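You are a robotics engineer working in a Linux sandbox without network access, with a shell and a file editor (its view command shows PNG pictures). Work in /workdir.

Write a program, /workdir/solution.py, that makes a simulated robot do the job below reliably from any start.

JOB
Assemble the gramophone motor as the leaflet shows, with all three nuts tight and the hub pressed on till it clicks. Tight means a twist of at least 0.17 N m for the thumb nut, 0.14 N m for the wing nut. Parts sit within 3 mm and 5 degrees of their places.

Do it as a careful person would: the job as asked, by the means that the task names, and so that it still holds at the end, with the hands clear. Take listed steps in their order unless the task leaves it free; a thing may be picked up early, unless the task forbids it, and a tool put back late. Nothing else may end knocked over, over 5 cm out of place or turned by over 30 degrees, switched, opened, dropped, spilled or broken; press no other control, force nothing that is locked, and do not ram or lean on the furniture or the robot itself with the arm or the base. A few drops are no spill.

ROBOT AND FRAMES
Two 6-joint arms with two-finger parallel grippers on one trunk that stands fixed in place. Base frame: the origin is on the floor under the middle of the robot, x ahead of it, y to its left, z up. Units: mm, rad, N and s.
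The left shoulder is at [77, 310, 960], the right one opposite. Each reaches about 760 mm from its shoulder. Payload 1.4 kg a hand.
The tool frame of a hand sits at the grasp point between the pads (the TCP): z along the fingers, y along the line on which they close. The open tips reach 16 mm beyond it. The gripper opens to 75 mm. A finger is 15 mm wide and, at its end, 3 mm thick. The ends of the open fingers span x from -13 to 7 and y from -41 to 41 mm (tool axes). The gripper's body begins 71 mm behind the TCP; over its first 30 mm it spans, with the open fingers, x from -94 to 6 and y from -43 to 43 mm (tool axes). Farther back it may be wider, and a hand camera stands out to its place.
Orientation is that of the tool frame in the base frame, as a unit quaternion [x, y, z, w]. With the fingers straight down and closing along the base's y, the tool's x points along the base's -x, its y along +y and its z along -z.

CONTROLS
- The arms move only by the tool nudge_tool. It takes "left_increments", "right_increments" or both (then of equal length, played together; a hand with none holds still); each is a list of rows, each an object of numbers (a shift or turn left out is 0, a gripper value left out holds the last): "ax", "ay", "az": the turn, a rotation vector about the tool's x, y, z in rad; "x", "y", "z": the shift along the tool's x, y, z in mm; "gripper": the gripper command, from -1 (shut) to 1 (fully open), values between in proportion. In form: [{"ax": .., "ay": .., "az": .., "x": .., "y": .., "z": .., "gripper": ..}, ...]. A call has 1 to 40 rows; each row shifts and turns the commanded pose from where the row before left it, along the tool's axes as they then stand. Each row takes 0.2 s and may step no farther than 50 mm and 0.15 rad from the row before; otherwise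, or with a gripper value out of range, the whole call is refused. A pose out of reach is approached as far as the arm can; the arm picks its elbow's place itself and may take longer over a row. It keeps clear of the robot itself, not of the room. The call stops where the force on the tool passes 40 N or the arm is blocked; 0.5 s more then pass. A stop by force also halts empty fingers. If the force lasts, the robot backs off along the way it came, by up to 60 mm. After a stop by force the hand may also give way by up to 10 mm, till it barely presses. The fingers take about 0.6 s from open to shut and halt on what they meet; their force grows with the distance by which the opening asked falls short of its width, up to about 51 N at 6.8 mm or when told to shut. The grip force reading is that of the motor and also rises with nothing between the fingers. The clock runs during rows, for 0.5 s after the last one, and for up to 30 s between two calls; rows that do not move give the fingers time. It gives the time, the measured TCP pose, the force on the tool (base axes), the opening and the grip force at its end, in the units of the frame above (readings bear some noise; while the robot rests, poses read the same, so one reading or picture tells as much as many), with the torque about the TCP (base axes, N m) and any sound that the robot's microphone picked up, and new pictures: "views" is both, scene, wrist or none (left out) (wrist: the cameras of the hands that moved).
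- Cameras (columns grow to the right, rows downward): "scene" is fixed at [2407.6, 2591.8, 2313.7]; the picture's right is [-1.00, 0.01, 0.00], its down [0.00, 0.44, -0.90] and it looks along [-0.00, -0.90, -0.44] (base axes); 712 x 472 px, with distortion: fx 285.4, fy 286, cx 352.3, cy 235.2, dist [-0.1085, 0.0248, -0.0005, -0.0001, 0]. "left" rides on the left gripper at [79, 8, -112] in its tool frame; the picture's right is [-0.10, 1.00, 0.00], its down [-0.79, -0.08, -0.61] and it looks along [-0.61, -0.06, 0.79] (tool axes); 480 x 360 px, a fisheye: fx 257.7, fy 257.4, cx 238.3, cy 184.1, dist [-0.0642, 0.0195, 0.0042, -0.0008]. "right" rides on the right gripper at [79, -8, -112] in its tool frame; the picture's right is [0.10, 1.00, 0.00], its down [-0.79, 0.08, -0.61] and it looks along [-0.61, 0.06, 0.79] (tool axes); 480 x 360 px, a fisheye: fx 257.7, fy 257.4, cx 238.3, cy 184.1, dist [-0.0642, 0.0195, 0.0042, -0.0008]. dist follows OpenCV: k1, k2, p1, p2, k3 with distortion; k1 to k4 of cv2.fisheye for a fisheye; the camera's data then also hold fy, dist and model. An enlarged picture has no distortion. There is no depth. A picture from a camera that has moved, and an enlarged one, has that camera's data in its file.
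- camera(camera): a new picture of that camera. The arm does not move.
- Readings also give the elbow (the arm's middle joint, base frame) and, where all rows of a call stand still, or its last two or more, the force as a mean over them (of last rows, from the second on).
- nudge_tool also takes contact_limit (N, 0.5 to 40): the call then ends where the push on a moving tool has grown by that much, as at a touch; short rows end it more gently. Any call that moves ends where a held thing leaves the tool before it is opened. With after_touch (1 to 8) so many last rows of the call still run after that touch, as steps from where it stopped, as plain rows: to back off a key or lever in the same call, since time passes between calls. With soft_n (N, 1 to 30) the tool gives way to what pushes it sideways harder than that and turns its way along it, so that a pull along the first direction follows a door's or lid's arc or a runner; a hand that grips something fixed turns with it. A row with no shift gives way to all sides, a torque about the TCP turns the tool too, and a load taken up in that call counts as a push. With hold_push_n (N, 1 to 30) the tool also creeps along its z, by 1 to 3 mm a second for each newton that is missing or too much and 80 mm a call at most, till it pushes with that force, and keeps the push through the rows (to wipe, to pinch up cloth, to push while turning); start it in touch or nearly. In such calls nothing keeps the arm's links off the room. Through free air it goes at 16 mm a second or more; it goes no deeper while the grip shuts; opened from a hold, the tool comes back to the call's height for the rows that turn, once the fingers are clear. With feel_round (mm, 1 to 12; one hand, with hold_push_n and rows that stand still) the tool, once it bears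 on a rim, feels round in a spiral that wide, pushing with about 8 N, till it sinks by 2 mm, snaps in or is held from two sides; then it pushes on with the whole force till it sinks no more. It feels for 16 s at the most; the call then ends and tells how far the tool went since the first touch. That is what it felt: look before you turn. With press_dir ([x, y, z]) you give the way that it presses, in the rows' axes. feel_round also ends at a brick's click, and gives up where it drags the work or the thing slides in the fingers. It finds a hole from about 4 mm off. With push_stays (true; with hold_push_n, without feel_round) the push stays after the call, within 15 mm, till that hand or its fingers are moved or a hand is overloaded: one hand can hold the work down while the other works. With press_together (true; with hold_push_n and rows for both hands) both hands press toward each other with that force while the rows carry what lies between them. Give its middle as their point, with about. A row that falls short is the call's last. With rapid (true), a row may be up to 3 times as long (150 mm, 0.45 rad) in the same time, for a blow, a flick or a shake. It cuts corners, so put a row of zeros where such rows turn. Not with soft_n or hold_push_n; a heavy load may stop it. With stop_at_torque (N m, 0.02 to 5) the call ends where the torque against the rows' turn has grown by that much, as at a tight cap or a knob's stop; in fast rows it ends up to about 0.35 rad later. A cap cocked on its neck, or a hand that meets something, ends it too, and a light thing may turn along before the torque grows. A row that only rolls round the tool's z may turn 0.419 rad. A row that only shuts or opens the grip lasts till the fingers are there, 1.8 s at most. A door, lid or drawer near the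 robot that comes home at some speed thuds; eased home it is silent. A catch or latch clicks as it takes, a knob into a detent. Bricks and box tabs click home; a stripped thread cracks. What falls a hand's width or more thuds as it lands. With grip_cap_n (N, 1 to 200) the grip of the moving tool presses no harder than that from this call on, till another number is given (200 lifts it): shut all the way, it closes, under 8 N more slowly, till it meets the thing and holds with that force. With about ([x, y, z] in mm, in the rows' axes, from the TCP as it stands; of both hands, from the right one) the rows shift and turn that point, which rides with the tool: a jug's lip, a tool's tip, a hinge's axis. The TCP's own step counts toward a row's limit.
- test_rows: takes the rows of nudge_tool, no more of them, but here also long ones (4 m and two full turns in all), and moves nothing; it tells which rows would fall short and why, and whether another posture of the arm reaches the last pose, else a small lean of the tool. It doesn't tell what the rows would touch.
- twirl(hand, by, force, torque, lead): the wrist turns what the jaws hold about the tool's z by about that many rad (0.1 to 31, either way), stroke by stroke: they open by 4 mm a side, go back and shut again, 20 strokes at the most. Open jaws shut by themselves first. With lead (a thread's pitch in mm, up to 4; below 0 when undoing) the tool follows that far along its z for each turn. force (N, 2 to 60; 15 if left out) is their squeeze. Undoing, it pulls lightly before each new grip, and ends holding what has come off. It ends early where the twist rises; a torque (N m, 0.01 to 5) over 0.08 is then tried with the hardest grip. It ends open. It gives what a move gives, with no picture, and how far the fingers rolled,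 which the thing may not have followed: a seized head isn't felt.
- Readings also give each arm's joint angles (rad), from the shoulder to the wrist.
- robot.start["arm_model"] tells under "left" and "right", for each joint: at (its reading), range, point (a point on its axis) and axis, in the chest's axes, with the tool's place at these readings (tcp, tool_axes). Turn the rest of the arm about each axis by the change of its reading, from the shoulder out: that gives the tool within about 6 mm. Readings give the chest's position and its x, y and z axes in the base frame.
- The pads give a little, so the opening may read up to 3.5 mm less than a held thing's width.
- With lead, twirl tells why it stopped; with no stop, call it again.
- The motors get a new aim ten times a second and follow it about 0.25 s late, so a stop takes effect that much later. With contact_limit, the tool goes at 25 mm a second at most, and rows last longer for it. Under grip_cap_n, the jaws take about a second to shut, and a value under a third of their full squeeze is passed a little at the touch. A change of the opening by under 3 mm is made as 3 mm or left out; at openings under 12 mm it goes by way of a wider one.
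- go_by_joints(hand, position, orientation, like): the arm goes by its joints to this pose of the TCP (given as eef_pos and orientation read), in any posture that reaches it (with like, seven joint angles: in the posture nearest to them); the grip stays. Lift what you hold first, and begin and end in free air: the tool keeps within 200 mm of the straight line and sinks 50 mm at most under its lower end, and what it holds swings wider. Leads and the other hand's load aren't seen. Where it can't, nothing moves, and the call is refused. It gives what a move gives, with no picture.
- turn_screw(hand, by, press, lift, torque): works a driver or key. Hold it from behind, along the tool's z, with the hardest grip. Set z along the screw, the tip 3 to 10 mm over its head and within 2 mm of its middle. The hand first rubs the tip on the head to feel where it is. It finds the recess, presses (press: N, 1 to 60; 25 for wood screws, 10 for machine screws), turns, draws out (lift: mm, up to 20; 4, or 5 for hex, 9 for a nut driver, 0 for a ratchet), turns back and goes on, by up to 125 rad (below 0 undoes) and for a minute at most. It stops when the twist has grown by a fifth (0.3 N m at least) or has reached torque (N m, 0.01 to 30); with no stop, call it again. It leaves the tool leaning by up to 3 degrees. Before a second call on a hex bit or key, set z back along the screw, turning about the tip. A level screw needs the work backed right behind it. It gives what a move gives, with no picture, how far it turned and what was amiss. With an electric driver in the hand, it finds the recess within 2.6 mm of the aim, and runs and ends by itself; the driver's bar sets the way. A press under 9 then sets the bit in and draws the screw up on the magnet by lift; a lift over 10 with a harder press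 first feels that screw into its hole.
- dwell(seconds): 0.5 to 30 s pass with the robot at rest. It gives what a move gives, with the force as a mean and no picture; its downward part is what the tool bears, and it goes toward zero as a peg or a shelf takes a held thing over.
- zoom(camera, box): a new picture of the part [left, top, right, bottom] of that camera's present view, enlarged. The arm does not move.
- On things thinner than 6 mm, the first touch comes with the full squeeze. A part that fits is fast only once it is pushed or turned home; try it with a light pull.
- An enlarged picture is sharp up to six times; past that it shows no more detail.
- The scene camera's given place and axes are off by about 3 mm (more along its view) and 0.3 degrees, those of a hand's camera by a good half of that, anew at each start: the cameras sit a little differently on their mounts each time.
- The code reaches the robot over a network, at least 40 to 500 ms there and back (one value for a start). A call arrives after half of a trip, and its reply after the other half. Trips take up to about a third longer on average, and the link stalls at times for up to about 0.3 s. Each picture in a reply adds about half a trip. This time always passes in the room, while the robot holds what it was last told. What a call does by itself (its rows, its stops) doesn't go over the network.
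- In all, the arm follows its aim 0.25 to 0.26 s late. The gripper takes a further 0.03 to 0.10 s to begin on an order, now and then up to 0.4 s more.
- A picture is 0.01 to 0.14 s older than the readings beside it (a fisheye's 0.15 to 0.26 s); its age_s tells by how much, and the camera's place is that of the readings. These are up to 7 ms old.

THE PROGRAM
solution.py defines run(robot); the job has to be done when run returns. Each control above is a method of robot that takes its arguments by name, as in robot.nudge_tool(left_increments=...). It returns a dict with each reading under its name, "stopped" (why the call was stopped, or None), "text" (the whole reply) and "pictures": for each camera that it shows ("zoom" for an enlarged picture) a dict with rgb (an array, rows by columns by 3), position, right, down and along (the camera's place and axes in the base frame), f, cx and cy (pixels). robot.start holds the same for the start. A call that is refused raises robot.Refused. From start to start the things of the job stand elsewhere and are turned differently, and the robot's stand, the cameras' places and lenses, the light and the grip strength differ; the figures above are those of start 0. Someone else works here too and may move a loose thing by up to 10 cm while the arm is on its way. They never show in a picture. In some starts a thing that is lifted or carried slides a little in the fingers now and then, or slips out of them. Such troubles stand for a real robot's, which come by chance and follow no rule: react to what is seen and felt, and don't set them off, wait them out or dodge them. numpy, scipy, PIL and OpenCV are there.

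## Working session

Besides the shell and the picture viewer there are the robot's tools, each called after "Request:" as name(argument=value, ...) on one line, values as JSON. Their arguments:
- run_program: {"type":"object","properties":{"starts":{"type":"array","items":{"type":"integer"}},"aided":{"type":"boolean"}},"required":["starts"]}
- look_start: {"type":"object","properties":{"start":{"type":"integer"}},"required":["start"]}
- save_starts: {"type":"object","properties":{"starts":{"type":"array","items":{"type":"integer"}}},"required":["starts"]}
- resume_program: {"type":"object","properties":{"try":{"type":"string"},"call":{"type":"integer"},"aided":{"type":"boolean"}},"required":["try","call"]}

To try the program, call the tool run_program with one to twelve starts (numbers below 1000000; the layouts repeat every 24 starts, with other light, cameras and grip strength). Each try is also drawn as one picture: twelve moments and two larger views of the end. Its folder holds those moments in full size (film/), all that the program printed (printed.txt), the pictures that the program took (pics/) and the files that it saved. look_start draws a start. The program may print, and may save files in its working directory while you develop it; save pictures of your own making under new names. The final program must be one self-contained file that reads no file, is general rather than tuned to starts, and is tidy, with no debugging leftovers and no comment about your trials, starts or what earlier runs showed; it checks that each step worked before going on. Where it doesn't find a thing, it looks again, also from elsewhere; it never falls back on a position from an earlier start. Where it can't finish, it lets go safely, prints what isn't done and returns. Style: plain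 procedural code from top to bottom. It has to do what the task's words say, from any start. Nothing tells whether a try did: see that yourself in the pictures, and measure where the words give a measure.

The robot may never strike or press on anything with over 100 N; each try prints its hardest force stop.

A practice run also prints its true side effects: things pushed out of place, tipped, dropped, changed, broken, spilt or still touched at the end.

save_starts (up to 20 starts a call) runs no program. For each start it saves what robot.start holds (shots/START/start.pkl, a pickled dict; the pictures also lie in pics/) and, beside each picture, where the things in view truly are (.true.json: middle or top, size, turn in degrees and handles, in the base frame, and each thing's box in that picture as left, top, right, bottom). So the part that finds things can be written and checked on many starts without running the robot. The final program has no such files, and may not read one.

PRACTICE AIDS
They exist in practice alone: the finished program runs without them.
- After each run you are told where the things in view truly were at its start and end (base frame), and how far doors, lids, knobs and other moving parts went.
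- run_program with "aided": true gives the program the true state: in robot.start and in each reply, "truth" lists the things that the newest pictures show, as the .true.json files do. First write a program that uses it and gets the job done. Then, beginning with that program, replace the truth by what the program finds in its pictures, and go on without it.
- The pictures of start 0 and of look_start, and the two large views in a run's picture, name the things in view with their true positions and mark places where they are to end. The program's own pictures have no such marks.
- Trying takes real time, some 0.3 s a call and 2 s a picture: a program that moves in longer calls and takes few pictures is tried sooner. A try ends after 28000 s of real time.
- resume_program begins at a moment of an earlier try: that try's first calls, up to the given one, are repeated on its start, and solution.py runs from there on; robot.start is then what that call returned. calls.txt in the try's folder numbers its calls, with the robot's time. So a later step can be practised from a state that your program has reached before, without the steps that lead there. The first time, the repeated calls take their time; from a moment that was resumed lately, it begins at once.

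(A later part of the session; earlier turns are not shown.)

View /workdir/tmp/m.jpg

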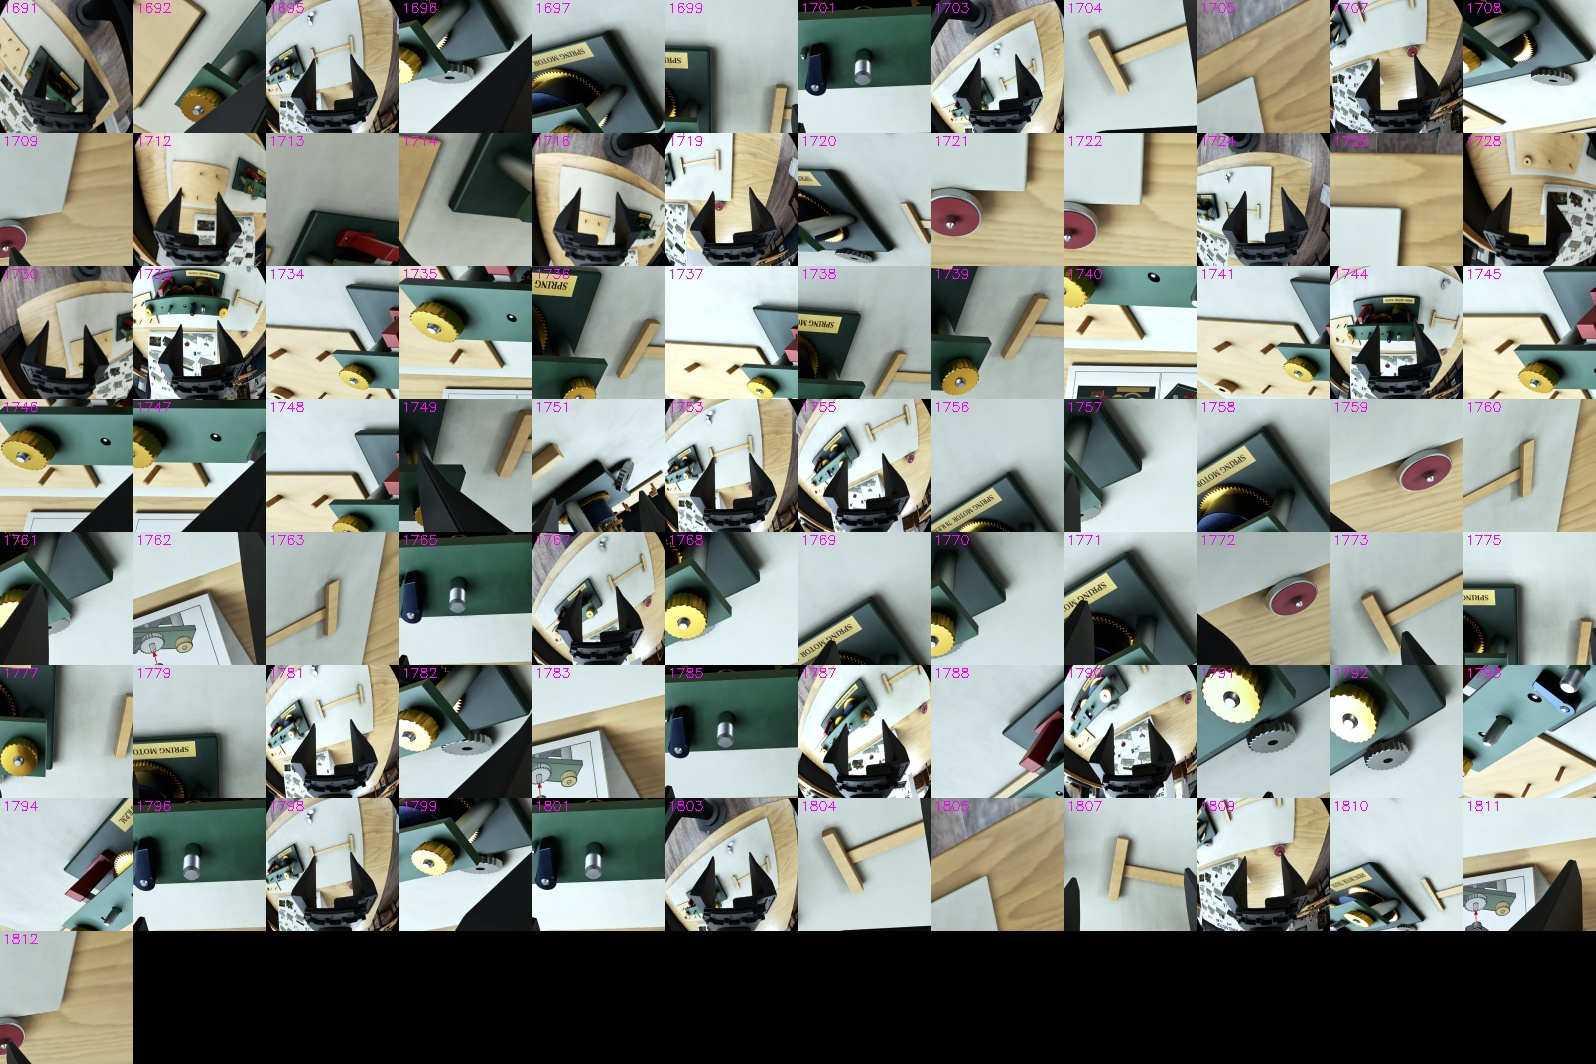

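```bash
cd /workdir; cat src/devhook.py; cat src/50_survey.py; cat mk.sh
```

```text
# ======== DEV HOOK ========
import pickle, time, os, sys, traceback
np.set_printoptions(precision=2, suppress=True, linewidth=200)
DEV = SimpleNamespace(calls=0, moves=[], n=0, t0=time.time(), last=None, pics=[], truth={}, origin=None, view=None, sim=0.0, result=None)
def note_truth(rep):
    tr = rep.get('truth')
    if not tr: return
    tr = tr['things'] if isinstance(tr, dict) else tr
    for t in tr:
        if t['name'] == 'motor bed': DEV.origin = np.array([t['centre'][0], t['centre'][1], 752.0])
    DEV.truth_now = tr
TRUE_NAMES = {'barrel': 'spring barrel', 'spindle': 'turntable spindle', 'brake': 'speed brake', 'left pillar': 'pillar', 'right pillar': 'pillar', 'bridge': 'motor bridge',
              'left thumb nut': 'thumb nut', 'right thumb nut': 'thumb nut', 'ratchet': 'ratchet wheel', 'hub': 'turntable hub'}
def true_text(name, T):
    if DEV.origin is None or T is None: return ''
    c = middle_of(job.things[name].solid, T)
    ts = [t for t in DEV.truth_now if t['name'] == TRUE_NAMES.get(name, name)]
    if not ts: return 'TRUE unseen'
    t = min(ts, key=lambda t: np.linalg.norm(t['centre'] - DEV.origin - c))
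    return f"TRUE {t['centre'] - DEV.origin} d {(t['centre'] - DEV.origin - c).round(0)} yaw {t['yaw']} tilt {t['tilt']}"
def pose_text(name, T=None):
    T = job.things[name].pose if T is None else T
    if T is None: return 'None'
    return f"{middle_of(job.things[name].solid, T).round(1)} head {heading(T)/DEG:.0f} tilt {angle_between(T[:3,2],UP)/DEG:.0f} " + true_text(name, T)
class Spy:
    def __init__(s, r): s.r = r; s.start = r.start; s.Refused = r.Refused; DEV.truth_now = []; note_truth(r.start)
    def __getattr__(s, name):
        def f(**k):
            DEV.calls += 1; t = time.time(); rep = getattr(s.r, name)(**k); DEV.last = rep; DEV.sim += time.time() - t; note_truth(rep)
            if name not in ('zoom', 'camera', 'test_rows'):
                DEV.moves.append(dict(call=DEV.calls, name=name, args=k, rep={a: b for a, b in rep.items() if a not in ('pictures', 'truth')}))
                if rep.get('stopped'): say('STOPPED', rep['stopped'])
                if rep.get('heard'): say('HEARD', rep['heard'])
            return rep
        return f
def say(*a):
    print(f"[{DEV.calls} t={job.reading['clock']:.0f} r={time.time()-DEV.t0:.0f}/{DEV.sim:.0f}]", *a, flush=True)
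def overlay(view, items, text='', k=2, blockers=(), marks=()):
    k = 1 if view.rgb.shape[1] > 1000 else k
    im = cv2.resize((255 * (view.rgb[:, :, ::-1] / 255.) ** 0.75).astype(np.uint8), None, fx=k, fy=k, interpolation=cv2.INTER_CUBIC)
    for i, (m, T) in enumerate(items):
        e = outline(view, m, T, [o for j, o in enumerate(items) if j != i] + list(blockers), spacing=4)
        if not len(e): continue
        for p, w in zip(in_picture(view, e, T)[0], matches(view, e, T, 1.3)[2]):
            cv2.circle(im, tuple(np.round(((p + 0.5) * k - 0.5) * 8).astype(int)), 9, (0, 255, 0) if w > 0.3 else (255, 0, 255), -1, cv2.LINE_AA, 3)
    for i, p in enumerate(marks): cv2.circle(im, tuple(np.round(project(view, p) * k).astype(int)), 14, (0, 255, 255), 1, cv2.LINE_AA)
    im = np.ascontiguousarray(im[::-1, ::-1]); DEV.n += 1
    cv2.putText(im, f'{DEV.n} c{DEV.calls} {text}', (5, 32), 0, 1.1, (0, 0, 255), 2)
    cv2.imwrite(f'ov_{DEV.n:03d}.jpg', im, [cv2.IMWRITE_JPEG_QUALITY, 80]); DEV.pics[-1]['ov'] = DEV.n; return DEV.n
def mm_deg(x): return np.asarray(x) * [1, 1, 1, 1 / DEG, 1 / DEG, 1 / DEG]
_note_sight = note_sight
def note_sight(view, f, rounds=1):
    n = overlay(view, [(assembly(), f.pose)], 'bed')
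    _note_sight(view, f, rounds)
    h, q, cam, piv, w = job.sights[-1]
    say(f'ov{n} sight {h} score {f.score:.2f} off', mm_deg(untwist(f.pose, f.pivot)).round(1), 'resid', mm_deg(untwist(true_camera(h, q, estimate(h)) @ inv(cam), piv)).round(1))
_hand_view = hand_view
def hand_view(hand, picture, rgb, f, centre):
    v = DEV.view = _hand_view(hand, picture, rgb, f, centre)
    DEV.pics.append(dict(call=DEV.calls, hand=hand, wide=rgb.shape[1] > 1000, f=f, centre=centre, camera=v.camera, tool=v.tool, joints=v.joints, gap=gap_of(hand),
                         poses={n: (t.pose, t.fixed) for n, t in job.things.items()}, held=job.held and dict(vars(job.held)), truth=DEV.truth_now))
    return v
def checkpoint(tag):
    job.dev_calls, job.dev_origin = DEV.calls, DEV.origin
    pickle.dump({k: v for k, v in vars(job).items() if k not in ('robot', 'reading')}, open(f'state_{DEV.calls:04d}_{tag.replace(" ", "_")}.pkl', 'wb'))
    say('checkpoint', tag); dump()
def restore(robot, blob):
    import base64, zlib
    vars(job).update(pickle.loads(zlib.decompress(base64.b64decode(blob)))); job.robot = robot; DEV.calls = job.dev_calls; DEV.origin = job.dev_origin
    job.reading = robot.start; job.clicked = getattr(job, 'clicked', False)
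    fresh = {**make_parts(), **make_stands()}
    for n, t in fresh.items():
        t.pose, t.fixed = job.things[n].pose, job.things[n].fixed
        if hasattr(t, 'load'): t.load = job.things[n].load
    job.things.update(fresh); job.things['bed'].solid = make_bed()
def dump():
    pickle.dump(dict(moves=DEV.moves, pics=DEV.pics), open('log.pkl', 'wb'))
def slack(h): return (aim_for(h, tool_pose(h)) - job.aims[h])[2, 3]
def F(h): return np.array(job.reading[h+'_ft_force'])
def wrapfn(name, after):
    g = globals()
    if name not in g: return
    f = g[name]
    def w(*a, **k):
        r = f(*a, **k); after(r, *a, **k); return r
    g[name] = w
def _after_steer(r, h, goal, drop=0.0, **k):
    say(f'    steer drop {drop:.1f} miss', mm_deg(miss_of(h, goal)).round(1), f'z {tool_pose(h)[2,3]:.1f} slack {slack(h):.1f} Fz {F(h)[2]}')
wrapfn('steer', _after_steer)
_fit = fit
def fit(views, m, T, *a, **k):
    r = _fit(views, m, T, *a, **k); DEV.fit = (views[0], m, k.get('prior') if k.get('prior') is not None else T, r, k.get('blockers', ())); return r
_tfit = thorough_fit
def thorough_fit(views, m, T, *a, **k):
    r = _tfit(views, m, T, *a, **k); DEV.fit = (views[0], m, k.get('prior') if k.get('prior') is not None else T, r, k.get('blockers', ())); return r
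def score_at(v, m, T, bl=()):
    e = outline_in_phase(v, m, T, bl)
    return (matches(v, e, T, 1.3)[2] @ e[:, CREASE]) / (e[:, CREASE].sum() + 10) if len(e) else 0
def lag_weight(h):
    q = reading_joints(h); th = job.things[job.held.name]; p = middle_of(th.solid, job.held.pose)
    z = np.array([apply(forward(h, q + dq), p)[2] for dq in np.vstack([np.zeros(6), 1e-5 * np.eye(6)])]); g = (z[1:] - z[0]) / 1e-5 / STIFFNESS
    lag = backward(h, job.aims[h]) - q; w = 1 / np.array([3, 8, 8, 8, 4, 4]) ** 2
    return (g * w) @ lag / ((g * w) @ g)
def _after_travel(r, h, goal, *a, **k):
    say('  travel', h, 'miss', mm_deg(miss_of(h, goal)).round(1), 'gap', gap_of(h), f'weight {lag_weight(h):.1f}' if job.held else '')
wrapfn('travel', _after_travel)
def _after_take(r, name, mv):
    say('  took', name, r, 'gap', gap_of(mv.hand), 'grip force', job.reading[mv.hand + '_gripper_force'])
wrapfn('take', _after_take)
def _show(tag):
    def after(res, *a, **k):
        v, m, T, r, bl = DEV.fit; names = [x for x in a if isinstance(x, str)]
        n = overlay(v, [(m, r.pose)], tag + ' ' + ' '.join(names), blockers=bl)
        say(f'  ov{n}', tag, *names, f'score {r.score:.2f}/{r.total:.0f} moved', mm_deg(untwist(r.pose @ inv(T), r.pivot)).round(1), pose_text(names[1]) if tag == 'refit' else '')
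    return after
for _n in ('refit', 'bed_offset'): wrapfn(_n, _show(_n))
_refit_held = refit_held
def refit_held(*a, **k):
    before = job.held.pose; res = _refit_held(*a, **k); m = job.things[job.held.name].solid; v = in_tool_frame(DEV.view)
    n = overlay(v, [(m, job.held.pose)], 'held ' + job.held.name)
    say(f'  ov{n} held', job.held.name, res, f'score {score_at(v, m, job.held.pose):.2f} moved', mm_deg(untwist(job.held.pose @ inv(before), np.array([0, 0, 10.]))).round(1), 'gap', gap_of(job.held.hand), pose_text(job.held.name, DEV.view.tool @ job.held.pose))
    return res
_recognise = recognise
def recognise(*a, **k):
    DEV.result = _recognise(*a, **k); return DEV.result
def _after_identify(res, hand, names, spot, *a, **k):
    r = DEV.result
    n = overlay(DEV.view, [(job.things[r.name].solid, r.pose)] if r else [], f'id {r and r.name} {r and round(r.merit, 2)}')
    say(f'  ov{n} identify', hand, names if len(names) < 3 else len(names), spot, '->', res is not None, f'({r.name} merit {r.merit:.2f} score {r.score:.2f} {pose_text(r.name, r.pose)})' if r else '')
wrapfn('identify', _after_identify)
def _after_spots(res, view, on_plates):
    n = overlay(view, [(t.solid, t.pose) for k, t in job.things.items() if t.pose is not None and k not in ('board', 'unexplored')], 'spots', marks=res[:12])
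    say(f'ov{n} spots', [tuple(map(int, p[:2])) for p in res[:12]])
wrapfn('odd_spots', _after_spots)
def _after_stand(res, name):
    v, m, T, r, bl = DEV.fit
    say(f'ov{overlay(v, [(m, r.pose)], name)} stand', name, res, f'score {r.score:.2f}', pose_text(name))
wrapfn('find_stand', _after_stand)
def _after_height(res, hand, name):
    th = job.things[name]; place = DEV.bed @ th.pose; bl = blockers_of(name)
    say(f'  ov{overlay(DEV.view, [(th.solid, place)], "height " + name, blockers=bl)} HEIGHT', name, res and round(res, 1), f'score {score_at(DEV.view, th.solid, place, bl):.2f}', pose_text(name))
wrapfn('height_on_post', _after_height)
wrapfn('bed_offset', lambda r, *a, **k: setattr(DEV, 'bed', r))
def _after_plan(mv, name):
    if mv is None: return say('PLAN', name, 'NONE', pose_text(name))
    lean = lambda T: round(np.degrees(np.arctan2(-(T @ mv.grip)[2, 0], -(T @ mv.grip)[2, 2])))
    say('PLAN', name, mv.hand, f'cost {mv.cost:.1f} leans', lean(mv.start), lean(mv.goal), 'from', middle_of(job.things[name].solid, mv.start), f'w{mv.width:.0f} to', f'SLIDE {(mv.goal-mv.start)[:2,3]}' if mv.squeeze < 100 else 'SEAT' if mv.rest is None else pose_text(name, mv.rest).split('TRUE')[0])
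wrapfn('plan_move', _after_plan)
wrapfn('plan_turning', lambda p, name: say('TURN', name, p.hand, f'reach {p.reach/DEG:.0f}'))
def _after_swing(res, plan, end, step, gap, **k):
    h = plan.hand; goal = swung_to(plan, plan.angle)
    say(f'    swing to {end/DEG:.0f} at {plan.angle/DEG:.0f} gap {gap:.1f}/{gap_of(h)} grip {job.reading[h+"_gripper_force"]} stop {res} miss', mm_deg(miss_of(h, goal)).round(1), 'Tz', job.reading[h + '_wrist_torque'][2], 'Fz', F(h)[2], 'lead', plan.lead.round(1))
wrapfn('swing', _after_swing)
wrapfn('wiggle', lambda r, h, *a: say(f'    wiggled z {tool_pose(h)[2,3]:.1f} slack {slack(h):.1f}'))
wrapfn('lower', lambda r, *a: say(f'  lowered, height {r:.1f}'))
wrapfn('touch_down', lambda r, *a: say('  touch_down', r, 'goal', a[0][:3,3]))
wrapfn('press_home', lambda r: say('  pressed', job.clicked, F(job.held.hand)))
wrapfn('after_slip', lambda r, name, mv: say('AFTER SLIP', name, r))
def before(name, fn):
    g = globals()
    if name not in g: return
    f = g[name]
    def w(*a, **k):
        fn(*a, **k); return f(*a, **k)
    g[name] = w
before('find_again', lambda name, point: (say('FIND', name, point), setattr(DEV, 'since', DEV.calls)))
def _cap(view, on_plates):
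    if on_plates and DEV.calls - DEV.since > 90: raise Stuck('dev cap on search')
before('odd_spots', _cap)
wrapfn('ease', lambda r, h: say(f'    eased {r:.1f}') if job.held and job.held.name in ('wing nut', 'pawl') else None)
before('drag', lambda name, *a: say('RAKE', name, pose_text(name)))
wrapfn('plan_drag', lambda p, name: say('  drag plan', p and (p.hand, p.way, p.cost, p.tool[:3, 2], p.tool[:3, 0])))
wrapfn('drag', lambda r, name: say('  dragged', pose_text(name)))
before('lay_aside', lambda *a: say('ASIDE', job.held.name))
wrapfn('survey', lambda r: checkpoint('survey'))
wrapfn('calibrate', lambda r, h: checkpoint('cal_' + h))
wrapfn('fit_part', lambda r, name: checkpoint(name))
_run, _begin, _survey, _fit_part = run, begin, survey, fit_part
def run(robot):
    try:
        _run(Spy(robot))
    except Exception:
        traceback.print_exc(file=sys.stdout)
    finally:
        dump()
def begin(robot):
    restore(robot, STATE) if 'STATE' in globals() else _begin(robot)
def survey():
    try:
        if 'unexplored' in job.things: _survey()
    except Exception:
        traceback.print_exc(file=sys.stdout); raise
def fit_part(name):
    if job.things[name].fixed: return
    try:
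        _fit_part(name)
    except Stuck as e:
        if name not in ('pawl', 'ratchet', 'wing nut', 'left thumb nut', 'right thumb nut'): raise
        print('SKIPPED', name, e)
        if job.held is not None: lay_aside()
    except Exception:
        traceback.print_exc(file=sys.stdout); raise
    if name == globals().get('LAST'): raise Stuck('dev stop')


# ---------------------------------------------------------------- getting to know the bench

def assembly():
    """The bed with what has been built on it."""
    return joined([(thing.solid, thing.pose) for thing in job.things.values() if thing.fixed])


def best_fit(views, m, poses, spread, **options):
    return max((fit(views, m, T, spread, **options) for T in poses), key=lambda result: result.score)


def fit_fingers(hand):
    """Finds how the camera sits on the hand, from where it sees the open fingers."""
    view = in_tool_frame(look(hand, apply(tool_pose(hand), (0, 0, -4)), 135))
    view.blockers = []
    outlines, eye = make_finger_outlines(gap_of(hand)), view.camera[:3, 3]
    result = fit([view], outlines, sweep(view, outlines, [np.eye(4)], 7, 0.5)[0], (2, 2, 2, 0.003, 0.003, 0.003),
                 pivot=eye, search=1.5, prior=np.eye(4))
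    if result.score > 0.5:
        job.mounts[hand] = inv(result.pose) @ job.mounts[hand]
    return result.score > 0.5


def sight_bed(hand, doubt):
    """Looks at the bed from where the hand is; doubt is how many mm it may seem to be off."""
    bed, middle = assembly(), np.array([0.0, 0.0, 30.0])
    view = look(hand, middle, 270 + doubt)
    eye, turn = view.camera[:3, 3], doubt / 400
    guesses = [twist(np.r_[unit(middle - eye) * depth, 0, 0, yaw], middle)
               for depth in np.linspace(-1, 1, 3) * doubt / 3 for yaw in np.linspace(-turn, turn, 5)]
    result = best_fit([view], bed, sweep(view, bed, guesses, doubt + 3, 1.2)[:3], (20, 20, 20, 0.1, 0.1, 0.1),
                      pivot=middle, search=2.5)
    result = fit([view], bed, result.pose, (20, 20, 20, 0.1, 0.1, 0.1), pivot=middle, search=1.5)
    if result.score > 0.45:
        note_sight(view, result, rounds=3)
    return result.score > 0.45


def find_bed(hand):
    """Looks over the bench from one place after another till the bed is seen."""
    bed, side = assembly(), HANDS[hand]
    for x, y, yaw in ((380, 90, -0.3), (360, -10, -0.5), (380, 220, 0), (300, 90, 0), (420, 130, -1.2)):
        glide(hand, [job.bases[hand] @ pose(downward(yaw * side, 0.15), (x, y * side, 990))], gap=FULL_GAP)
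        view = wide_look(hand)
        ahead = view.tool[:3, 3] * [1, 1, 0] + [60, 0, 0]
        guesses = [pose(p=ahead + [0, across, height]) @ spin(yaw)
                   for across in (-130, 0, 130) for height in (-20, 0, 20) for yaw in np.arange(-16, 17, 4) * DEG]
        found = [sweep(view, bed, guesses[i:i + 27], 130, 2.0)[:3] for i in (0, 27, 54)]
        result = best_fit([view], bed, sum(found, []), (20, 20, 20, 0.08, 0.08, 0.08), search=5)
        if result.score > 0.35:
            before = list(job.sights), job.errors
            note_sight(view, result, rounds=4)
            if sight_bed(hand, 12) and fit_fingers(hand):
                return
            job.sights, job.errors = before
            update_estimate(0)
    raise Stuck('the motor bed was not found')


def viewpoint(hand, target, yaw, lean, distance):
    """The pose from which the camera sees the target, distance mm away and just short of the fingertips."""
    R = downward(yaw, lean)
    mount = mount_of(hand)
    return pose(R, target - R @ (mount[:3, 3] + distance * unit([0, 0, 45] - mount[:3, 3])))


def look_from(hand, goal):
    """Takes the empty hand to a pose, or to one as near as it reaches that is well over all things."""
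    room = clearance(relief(standing_things(), 15), apply(drawn_in(hand, goal), hand_points(FULL_GAP)))
    travel(hand, shift(0, 0, max(0, 20 - room)) @ goal, gap=FULL_GAP)


def look_over(hand, x, y, turn=0.0, distance=290, level=BOARD_TOP):
    """Takes the camera to where it sees the bench around a point, as steeply as the arm reaches."""
    point, leans = np.array([x, y, level]), np.arange(-15, 46, 5) * DEG
    goals = [viewpoint(hand, point, bearing(hand, point) + turn, lean, distance) for lean in leans]
    look_from(hand, next((goal for goal in goals if room_in_joints(joints_for(hand, goal)) > 0.03), goals[-1]))


def bearing(hand, point):
    x, y, _ = point - apply(job.bases[hand], shoulder(hand))
    return np.arctan2(y, x)


def calibrate(hand):
    """Looks at the bed with the wrist turned many ways, to learn the arm's errors."""
    for other in HANDS:
        if other != hand:
            park(other)
    find_bed(hand)
    middle, side, seen = np.array([0.0, 0.0, 30.0]), HANDS[hand], 0
    for turn, lean, distance, doubt in ((50, 20, 330, 40), (90, 10, 320, 30), (45, 45, 300, 20), (0, 0, 310, 15),
                                        (-10, 40, 280, 12), (-55, 25, 290, 12), (-90, 15, 300, 12)):
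        look_from(hand, viewpoint(hand, middle, bearing(hand, middle) + turn * side * DEG, lean * DEG, distance))
        seen += sight_bed(hand, doubt)
    if seen < 4:
        raise Stuck(f'the {hand} camera does not show the bed well enough')
#!/bin/bash
# ./mk.sh            final build;  ./mk.sh expN [state.pkl]   dev build
cd /workdir
cat src/[1-8][0-9]_*.py > solution.py
if [ -n "$1" ]; then
  cat src/devhook.py >> solution.py
  if [ -n "$2" ]; then python3 -c "
import base64,zlib,sys
print('STATE=',repr(base64.b64encode(zlib.compress(open('$2','rb').read(),9)).decode()))" >> solution.py; fi
  cat src/$1.py >> solution.py
fi
python3 -m py_compile solution.py && wc -l solution.py
```

```bash
cd /workdir; cat src/30_vision.py; cat tmp/t42.py tmp/st.py; ls runs/050_start*/state_*pawl.pkl | head -20
```

```text
# ---------------------------------------------------------------- fitting solids to pictures

def make_view(rgb, f, centre, camera):
    """A pinhole picture with its colour gradients; camera is the camera's pose."""
    smooth = cv2.GaussianBlur(rgb.astype(np.float32), (0, 0), 1.0)
    gradient = np.dstack([cv2.Sobel(smooth, -1, dx, 1 - dx, scale=0.125) for dx in (1, 0)])
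    faint = 1.5 + 2.5 * np.median(np.linalg.norm(gradient, axis=2))
    return SimpleNamespace(rgb=rgb, smooth=smooth, gx=gradient[..., :3].copy(), gy=gradient[..., 3:].copy(),
                           keep=np.ones(rgb.shape[:2], np.float32), faint=faint, f=f,
                           centre=np.array(centre, float), camera=camera, blockers=[])


def project(view, points):
    q = apply(inv(view.camera), points)
    return view.f * q[..., :2] / np.maximum(q[..., 2:], 1.0) + view.centre


def ray_through(view, pixel):
    flat = (np.asarray(pixel) - view.centre) / view.f
    return unit(flat @ view.camera[:3, :2].T + view.camera[:3, 2])


def on_level(view, pixel, level):
    """Where the line of sight through a pixel comes down to a level."""
    eye, ray = view.camera[:3, 3], ray_through(view, pixel)
    return eye + ray * (level - eye[2]) / np.minimum(ray[..., 2:], -0.01)


def pixel_size(view, point):
    return np.linalg.norm(point - view.camera[:3, 3]) / view.f


def behind(view, m, T, points):
    return hidden(m, apply(inv(T), view.camera[:3, 3]), apply(inv(T), points))


def in_sight(view, points, blockers=()):
    pixels = project(view, points)
    seen = ((pixels > 3) & (pixels < np.array(view.rgb.shape[1::-1]) - 4)).all(1)
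    seen &= apply(inv(view.camera), points)[:, 2] > 20
    for m, T in list(view.blockers) + list(blockers):
        seen[seen] = ~behind(view, m, T, points[seen])
    return seen


def own_outline(m, eye, spacing):
    """The edge samples of a solid that show from the eye, with round flanks moved to their limbs."""
    edges = m.edges[::max(1, int(spacing / SAMPLE))].copy()
    rays = eye - edges[:, POINT]
    faces = ((rays * edges[:, FACE_A]).sum(1) > 0).astype(int) + ((rays * edges[:, FACE_B]).sum(1) > 0)
    edges[:, CREASE] = np.where(edges[:, LIMB] != 0, 1, np.choose(faces, [0, 1, edges[:, CREASE]]))
    edges, rays = edges[edges[:, CREASE] > 0], rays[edges[:, CREASE] > 0] * [1, 1, 0]
    radius, far = edges[:, LIMB:LIMB + 1], np.linalg.norm(rays, axis=1)[:, None] + 1e-9
    sine = np.minimum(abs(radius) / far, 1)
    edges[:, POINT] += (np.cross(UP, rays) * radius * np.sqrt(1 - sine ** 2) + rays * abs(radius) * sine) / far
    edges = edges[sine[:, 0] < 1]
    return edges[~hidden(m, eye, edges[:, POINT])]


def outline(view, m, T, blockers=(), spacing=3.0):
    """The visible edge samples of a solid at pose T, about spacing pixels apart."""
    size = pixel_size(view, apply(T, m.edges[::20, POINT].mean(0)))
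    edges = own_outline(m, apply(inv(T), view.camera[:3, 3]), spacing * size)
    return edges[in_sight(view, apply(T, edges[:, POINT]), blockers)]


def in_picture(view, edges, T):
    """Pixels and normals of edge samples, and how a shift in space moves each along its normal."""
    M = inv(view.camera) @ T
    q, along = apply(M, edges[:, POINT]), edges[:, ALONG] @ M[:3, :3].T
    tangent = along[:, :2] * q[:, 2:] - q[:, :2] * along[:, 2:]
    normals = unit(tangent[:, ::-1] * [-1, 1])
    slope = np.c_[normals, -(normals * q[:, :2]).sum(1) / q[:, 2]] * view.f / q[:, 2:]
    return view.f * q[:, :2] / q[:, 2:] + view.centre, normals, slope @ view.camera[:3, :3].T


def nearest_edges(view, pixels, normals, brighter, width):
    """For each sample the offset along its normal to the best edge within about width pixels, and
    how clear that edge is, from 0 to 1."""
    reach = int(np.ceil(2.5 * width)) + 1
    steps = np.arange(-reach, reach + 1)
    line = pixels[:, None] + steps[:, None] * normals[:, None]
    grids = [(line + k * normals[:, None, ::-1] * [-1, 1]).astype(np.float32) for k in (-1.0, 1.0)]
    gx, gy = (sum(cv2.remap(g, grid, None, cv2.INTER_LINEAR) for grid in grids) / 2 for g in (view.gx, view.gy))
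    across = gx * normals[:, None, :1] + gy * normals[:, None, 1:]
    power = (across ** 2).sum(2)
    clear = power / (power + view.faint ** 2) * (power / ((gx ** 2 + gy ** 2).sum(2) + 1e-6)) ** 4
    clear *= np.where(across.sum(2) * brighter[:, None] < 0, 0.1, 1)
    clear *= cv2.remap(view.keep, line.astype(np.float32), None, cv2.INTER_NEAREST)
    size = np.sqrt(power)
    a, b, c = size[:, :-2], size[:, 1:-1], size[:, 2:]
    peak = (b > a) & (b >= c)
    offsets = steps[1:-1] + peak * 0.5 * (a - c) / np.minimum(a - 2 * b + c, -1e-6)
    clear = peak * clear[:, 1:-1] * np.exp(-0.5 * (offsets / width) ** 2)
    best = np.arange(len(clear)), clear.argmax(1)
    return offsets[best], clear[best]


def matches(view, edges, T, width):
    pixels, normals, slope = in_picture(view, edges, T)
    brighter = (slope * (edges[:, BRIGHT] @ T[:3, :3].T)).sum(1)
    return (slope, *nearest_edges(view, pixels, normals, brighter, width))


def outline_in_phase(view, m, T, blockers):
    """The outline, with the teeth turned as the picture shows them."""
    phases = tooth_phases(outline(view, m, T, blockers), 8)
    return phases[0] if len(phases) == 1 else max(phases, key=lambda edges: matches(view, edges, T, 1.5)[2].sum())


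def fit(views, m, T, spread, pivot=None, blockers=(), search=2.0, prior=None, axes=np.eye(3)):
    """Moves a solid from pose T onto the edges in the pictures, looking about search mm far. spread tells
    how far its shift along the axes and its turn about them, at the pivot, may lie from the prior."""
    prior = T if prior is None else prior
    middle = apply(prior, corners_of(m).mean(0))
    pivot = middle if pivot is None else np.asarray(pivot, float)
    scaled = np.kron(np.eye(2), axes) / spread
    belief = scaled @ scaled.T
    reaches = search * np.array([1, 1, 0.7, 0.5, 0.35, 0.2, 0.1, 0.1])
    for i, reach in enumerate(reaches):
        if i in (0, 2, 4, 6):
            shown = [outline_in_phase(view, m, T, blockers) for view in views]
        info, pull, found, total = np.zeros((6, 6)), np.zeros(6), 0.0, 0.0
        for view, edges in zip(views, shown):
            if len(edges) == 0:
                continue
            width = np.clip(reach / pixel_size(view, middle), 1.2, 14) if i < 7 else 1.3
            slope, offsets, clear = matches(view, edges, T, width)
            J = np.c_[slope, np.cross(apply(T, edges[:, POINT]) - pivot, slope)]
            weights = clear * edges[:, CREASE] / (width + 0.5) ** 2
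            info += J.T @ (J * weights[:, None])
            pull += J.T @ (weights * offsets)
            found, total = found + clear @ edges[:, CREASE], total + edges[:, CREASE].sum()
        step = np.linalg.solve(info + belief, pull - belief @ untwist(T @ inv(prior), pivot))
        T = twist(step, pivot) @ T
    return SimpleNamespace(pose=T, score=found / (total + 10), found=found, total=total, info=info, pivot=pivot)


def thorough_fit(views, m, T, spread, steps, **options):
    """A fit that is begun again from each of the steps away, as like edges side by side can mislead it."""
    options = {'prior': T, **options}
    best = fit(views, m, T, spread, **options)
    for step in steps:
        for way in (1, -1):
            other = fit(views, m, pose(p=way * np.asarray(step)) @ best.pose, spread, **options)
            if other.score > best.score + 0.005:
                best = other
                break
    return best


def edge_maps(view, shrink):
    """How well an edge of each of twelve directions fits near each pixel of the shrunk picture."""
    small, keep = (cv2.resize(picture, None, fx=1 / shrink, fy=1 / shrink, interpolation=cv2.INTER_AREA)
                   for picture in (view.smooth, view.keep))
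    gx, gy = (cv2.Sobel(small, -1, dx, 1 - dx, scale=0.125) for dx in (1, 0))
    whole = (gx ** 2 + gy ** 2).sum(2) + 1e-6
    faint = 5 + 3 * np.sqrt(np.median(whole))
    maps = []
    for angle in np.arange(12) * np.pi / 12:
        power = ((gx * float(np.cos(angle)) + gy * float(np.sin(angle))) ** 2).sum(2)
        clear = (keep > 0.8) * power / (power + faint ** 2) * (power / whole) ** 4
        maps.append(cv2.GaussianBlur(cv2.dilate(clear, np.ones((3, 3))), (0, 0), 0.8))
    return np.array(maps, np.float32)


def sweep(view, m, poses, reach, grain, blockers=(), rolls=(0,)):
    """Slides the solid over the picture, up to reach mm from each of the poses, in steps of about
    grain mm, and rolls it about the line of sight. Gives the best poses, the very best first."""
    eye, middle = view.camera[:3, 3], middle_of(m, np.eye(4))
    size = pixel_size(view, apply(poses[0], middle))
    shrink = max(1.0, grain / size)
    span = int(reach / size / shrink) + 1
    maps = np.pad(edge_maps(view, shrink), ((0, 0), (span, span + 1), (span, span + 1)))
    windows = np.lib.stride_tricks.sliding_window_view(maps, (2 * span + 1,) * 2, axis=(1, 2))
    results, last = [], np.array(windows.shape[2:0:-1]) - 1
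    for unrolled in poses:
        edges = outline(view, m, unrolled, blockers, spacing=2.5 * shrink)
        pitches = edges[:, TOOTH] * np.linalg.norm(edges[:, :2], axis=1)
        phases = tooth_phases(edges[(pitches == 0) | (pitches > 3 * grain)], 3)
        for roll in rolls:
            T = turned(unrolled, rot(roll * unit(apply(unrolled, middle) - eye)), eye)
            pixels, normals, _ = in_picture(view, np.vstack(phases), T)
            u, v = np.clip(np.round((pixels + 0.5) / shrink - 0.5).astype(int), 0, last).T.reshape(2, len(phases), -1)
            direction = np.round(np.arctan2(normals[:, 1], normals[:, 0]) * 12 / np.pi).astype(int) % 12
            scores = windows[direction.reshape(u.shape), v, u].sum(1).max(0) / (len(phases[0]) + 10)
            results.append((scores.max(), np.unravel_index(scores.argmax(), scores.shape)[::-1], T))
    found = []
    for _, place, T in sorted(results, key=lambda result: -result[0])[:60]:
        here = project(view, apply(T, middle))
        turn = turn_onto(ray_through(view, here), ray_through(view, here + (np.array(place) - span) * shrink))
        found.append(turned(T, turn, eye))
    return found


def without_lines(view, length):
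    """The view without its straight edges that are longer than so many pixels, and the pixels of
    the clear edges that are left."""
    dx, dy = ((8 * g).astype(np.int16) for g in (view.gx, view.gy))
    v, u = np.nonzero(cv2.Canny(dx, dy, 6 * view.faint, 12 * view.faint, L2gradient=True))
    gx, gy = view.gx[v, u], view.gy[v, u]
    normals = np.arctan2(2 * (gx * gy).sum(1), (gx * gx - gy * gy).sum(1)) / 2
    straight = np.zeros(view.keep.shape, np.uint8)
    for angle in np.arange(360) * np.pi / 360:
        i = np.flatnonzero(abs(wrap(normals - angle, np.pi)) < 0.12)
        levels = np.round(u[i] * np.cos(angle) + v[i] * np.sin(angle)).astype(int) + 2000
        votes = np.convolve(np.bincount(levels, minlength=3), [1, 1, 1], 'same')
        i = i[votes[levels] > length * max(abs(np.cos(angle)), abs(np.sin(angle)))]
        straight[v[i], u[i]] = 1
    keep = view.keep * (1 - cv2.dilate(straight, np.ones((7, 7))))
    return SimpleNamespace(**{**vars(view), 'keep': keep}), np.c_[u, v][keep[v, u] > 0]
exec(open('/workdir/tmp/st.py').read())
state('040_start127','right_thumb_nut'); n='pawl'; th=job.things[n]
for label,side in (('bad',unit(np.array([0.18,-1,0]))),('good',unit(np.array([0.115,1,0]))),('flat',-UP),('over',UP)):
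  for yaw in (90,-99,60,0):
    row=[]
    for gap in (0.5,3):
        T=pose(turn_onto(side,-UP)); T=pose(rot((yaw*DEG-np.arctan2(T[1,0],T[0,0]))*UP))@T
        T=lowered(th.solid,T,-12); th.pose=shift(-140-gap-apply(T,corners_of(th.solid))[:,0].max(),50,0)@T
        if gap==25 and yaw==0: continue
        t=time.time(); row.append(show(n,plan_move(n)))
    print(label,yaw,' | '.join(row),f'{time.time()-t:.0f}s',flush=True)
exec(open('/workdir/tmp/dev.py').read())
def state(run,tag):
    f=glob.glob(f'/workdir/runs/{run}/state_*{tag}.pkl')[0]
    vars(job).update(pickle.load(open(f,'rb')))
    fresh = {**make_parts(), **make_stands()}
    for n, t in fresh.items():
        t.pose, t.fixed = job.things[n].pose, job.things[n].fixed
        if hasattr(t, 'load'): t.load = job.things[n].load
    job.things.update(fresh)
def lean_of(T): return round(np.degrees(np.arctan2(-T[2,0],-T[2,2])))
def show(n,mv):
    if mv is None: return 'NONE'
    return f'{mv.hand[0]}{mv.cost:.1f}w{mv.width:.0f}({lean_of(mv.start@mv.grip)},{lean_of(mv.goal@mv.grip)})'+(f'S{(-mv.rest[2,:3]).round().astype(int)}'.replace(' ','') if mv.rest is not None else '')+(f'L{(mv.goal-mv.start)[:2,3].round().astype(int)}' if mv.squeeze<100 else '')
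runs/050_start168/state_0555_pawl.pkl
runs/050_start169/state_0454_pawl.pkl
runs/050_start170/state_0426_pawl.pkl
runs/050_start171/state_0447_pawl.pkl
runs/050_start172/state_0546_pawl.pkl
runs/050_start174/state_0460_pawl.pkl
runs/050_start175/state_0484_pawl.pkl
runs/050_start178/state_0452_pawl.pkl
runs/050_start185/state_0481_pawl.pkl
runs/050_start189/state_0467_pawl.pkl
runs/050_start190/state_0502_pawl.pkl
runs/050_start191/state_0482_pawl.pkl
```

```bash
cd /workdir; cat src/10_math.py | sed -n '60,140p'; grep -n "def make_ratchet" -A14 src/25_things.py; cat src/75_fastening.py
```

```text
def untwist(T, pivot=np.zeros(3)):
    return np.r_[apply(T, pivot) - pivot, rotvec(T[:3, :3])]


def turn_onto(a, b):
    """The least rotation that takes direction a to direction b."""
    a, b = unit(a), unit(b)
    axis = np.cross(a, b)
    if np.linalg.norm(axis) < 1e-9:
        axis = np.cross(a, [0.6, 0.8, 0.0])
    return rot(unit(axis) * np.arccos(np.clip(a @ b, -1, 1)))


def turned(T, R, pivot):
    return pose(R, pivot - R @ pivot) @ T


def angle_between(a, b):
    return np.arccos(np.clip(unit(a) @ unit(b), -1, 1))


def heading(T):
    return np.arctan2(T[1, 0], T[0, 0])


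def wrap(angle, period=2 * np.pi):
    return (angle + period / 2) % period - period / 2


def downward(yaw, lean):
    """Fingers down with the camera behind them, facing yaw, the tips leaning forward by lean."""
    return rot([0, 0, yaw]) @ rot([0, -lean, 0]) @ np.diag([-1.0, 1.0, -1.0])


# ---------------------------------------------------------------- the arms' geometry

HANDS = {'left': 1.0, 'right': -1.0}
WRIST = np.array([-44.0, 0.0, -166.3])
UPPER_ARM, FOREARM, WRIST_LINK, ELBOW_BEND = 264.0, 252.2, 74.0, 0.2401
JOINT_LOW = np.array([-2.583, -1.536, ELBOW_BEND + 0.1, -1.536, 0.035, -2.059])
JOINT_HIGH = np.array([3.019, 2.059, 3.054, 1.536, 3.107, 2.059])


def shoulder(hand):
    return np.array([60.0, 300.0 * HANDS[hand], 960.0])


def forward(hand, q):
    """The tool's pose at six joint angles."""
    side = HANDS[hand]
    a, b, c = q[1], q[1] + q[2] - ELBOW_BEND, q[1] + q[2] + q[3]
    out = 20 + UPPER_ARM * np.sin(a) + FOREARM * np.sin(b) + WRIST_LINK * np.sin(c)
    up = UPPER_ARM * np.cos(a) + FOREARM * np.cos(b) + WRIST_LINK * np.cos(c)
    yaw = rot([0, 0, -side * q[0]])
    R = yaw @ rot([0, c, 0]) @ rot([side * (np.pi / 2 - q[4]), 0, 0]) @ rot([0, 0, -side * q[5]])
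    return pose(R, shoulder(hand) + yaw @ [out, 0, up] - R @ WRIST)


def backward(hand, T):
    """The six joint angles for a pose of the tool; the elbow is straight if that is too far."""
    side = HANDS[hand]
    w = apply(T, WRIST) - shoulder(hand)
    yaw = np.arctan2(w[1], w[0])
    R = rot([0, 0, -yaw]) @ T[:3, :3]
    c = np.arctan2(R[0, 2], R[2, 2]) % (2 * np.pi)
    out = np.hypot(w[0], w[1]) - 20 - WRIST_LINK * np.sin(c)
    up = w[2] - WRIST_LINK * np.cos(c)
    cosine = min((out ** 2 + up ** 2 - UPPER_ARM ** 2 - FOREARM ** 2) / (2 * UPPER_ARM * FOREARM), 1.0)
    bend = np.arccos(cosine)
    a = np.arctan2(out, up) - np.arctan2(FOREARM * np.sin(bend), UPPER_ARM + FOREARM * cosine)
    return np.array([-side * yaw, a, bend + ELBOW_BEND, c - a - bend - ELBOW_BEND,
                     np.pi / 2 + side * np.arcsin(np.clip(R[1, 2], -1, 1)),
                     -side * np.arctan2(R[1, 0], R[1, 1])])


def within_limits(hand, T):
    return forward(hand, np.clip(backward(hand, T), JOINT_LOW + 0.01, JOINT_HIGH - 0.01))
115:def make_ratchet():
116-    m = solid()
117-    add_gear(m, 24, [(0, 17.25), (0.2, 20.1)], 0, 8, uprights=True)
118-    add_bore(m, 0, 0, 8, 4.35)
119-    add_bore(m, 0, 0, 0, 4.35, facing=-1)
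120-    return m
121-
122-
123-def make_pawl():
124-    m = solid()
125-    add_lathe(m, [(0, 0), (5.45, 0), (5.45, 10), (0, 10)])
126-    m.edges = m.edges[m.edges[:, 0] < 3.6]
127-    add_prism(m, [(3.4, -3.7, 0), (20.8, -1.7, 0), (18.7, 3.3, 0), (3.4, 4.45, 0)], (0, 0, 10), skip=(3,))
128-    add_bore(m, 0, 0, 10, 2.45)
129-    add_bore(m, 0, 0, 0, 2.45, facing=-1)


# ---------------------------------------------------------------- nuts and hub

TIPS_OVER_SEAT = {'left thumb nut': 5.5, 'right thumb nut': 5.5, 'wing nut': 9.0}


def plan_turning(name):
    """The hand that swings round a nut most freely, the tool's pose in the middle of the swing, and
    how far that reaches to either side."""
    tips, plans = job.things[name].seat[:3, 3] + TIPS_OVER_SEAT[name] * UP, []
    for hand in HANDS:
        for lean in np.array([12, 15, 20, 25]) * DEG:
            middle = pose(downward(bearing(hand, tips), lean), tips) @ shift(-2, 0, -TIP)
            for reach in np.array([104, 97, 90]) * DEG:
                poses = [turned(middle, rot(angle * UP), tips) for angle in np.linspace(-reach, reach, 9)]
                room = min(room_in_joints(joints_for(hand, T)) for T in poses)
                plans.append(SimpleNamespace(worth=min(room, 0.1) + (reach - lean) / 10, hand=hand,
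                                             middle=middle, axis=tips, reach=reach, bed=np.eye(4)))
    return max(plans, key=lambda plan: plan.worth)


def swung_to(plan, angle):
    return plan.bed @ turned(plan.middle, rot(angle * UP), plan.axis)


def swing(plan, end, step, gap, **options):
    """Sets the fingers, then turns the hand about the nut's axis to an angle. Tells whether it stopped early."""
    angles = np.linspace(plan.angle, end, int(abs(end - plan.angle) / step) + 2)[1:]
    aims = [aim_for(plan.hand, pose(p=plan.lead) @ swung_to(plan, angle)) for angle in angles]
    stopped = send(plan.hand, [job.aims[plan.hand]] + aims, gap, rapid=step > 0.15, **options)
    plan.angle = wrap(heading(tool_pose(plan.hand)) - heading(swung_to(plan, 0)))
    return bool(stopped)


def keep_centred(plan):
    """Leads the strokes to come by part of the way that the open hand lies off the nut's axis.
    Tells whether the fingers are still round the nut."""
    miss = miss_of(plan.hand, swung_to(plan, plan.angle))[:3]
    plan.lead = np.clip(plan.lead + 0.4 * np.clip(miss, -4, 4), -8, 8)
    return np.linalg.norm(miss) < 12


def facing_wings(plan, name):
    """Measures how far the wing nut has come. Gives the highest angle of the swing at which the
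    fingers face the tips of its wings."""
    thing, highest = job.things[name], plan.reach + 6 * DEG
    before = thing.pose
    if refit(plan.hand, name, 2, turn=0.4) > PLAIN:
        thing.pose = pose(p=np.r_[before[:2, 3], thing.pose[2, 3]]) @ spin(heading(thing.pose))
    return min(plan.reach, highest - (highest - heading(thing.pose) + heading(swung_to(plan, 0))) % np.pi)


def run_down(plan, name):
    """Runs a nut down its thread stroke by stroke, and tightens it where it meets its seat.
    Tells whether it came tight."""
    thing, hand = job.things[name], plan.hand
    width = thing.grips[0].width
    wide, light = (width + 9, width - 3.2) if is_round(thing) else (width + 14, width - 2.2)
    travel(hand, shift(0, 0, 35) @ plan.middle, gap=wide)
    before, plan.bed, plan.angle, plan.lead = plan.bed, bed_offset(hand, plan.axis), 0.0, np.zeros(3)
    thing.pose = plan.bed @ inv(before) @ thing.pose
    glide(hand, [shift(0, 0, 20) @ swung_to(plan, 0), swung_to(plan, 0)], stride=8)
    met_seat = tight = False
    for _ in range(20 if keep_centred(plan) else 0):
        start = (0.6 if met_seat else plan.reach) if is_round(thing) else facing_wings(plan, name)
        swing(plan, start, 0.38, wide)
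        if not keep_centred(plan):
            break
        start = plan.angle
        if met_seat:
            tight, met_seat = swing(plan, max(start - 1.2, -plan.reach), 0.06, 0, stop_at_torque=thing.tight), False
        else:
            met_seat = swing(plan, -plan.reach, 0.38, light, stop_at_torque=0.1)
        thing.pose = thing.pose @ spin(plan.angle - start)
        if tight:
            break
    open_and_leave(hand, wide)
    return tight


def screw_down(name):
    """Screws a nut tight, taking it afresh if need be. Gives the hand that did it."""
    plan = plan_turning(name)
    if not any(run_down(plan, name) for _ in range(3)):
        raise Stuck(f'the {name} does not come tight')
    return plan.hand


def press_home():
    """Presses the held part down, harder and harder, till it is heard to click."""
    hand = job.held.hand
    T = tool_pose(hand)
    for push in (8, 13, 18, 23, 27, 31, 35):
        if job.clicked or send(hand, steps_between(job.aims[hand], aim_for(hand, T, push), 8)):
            break
```

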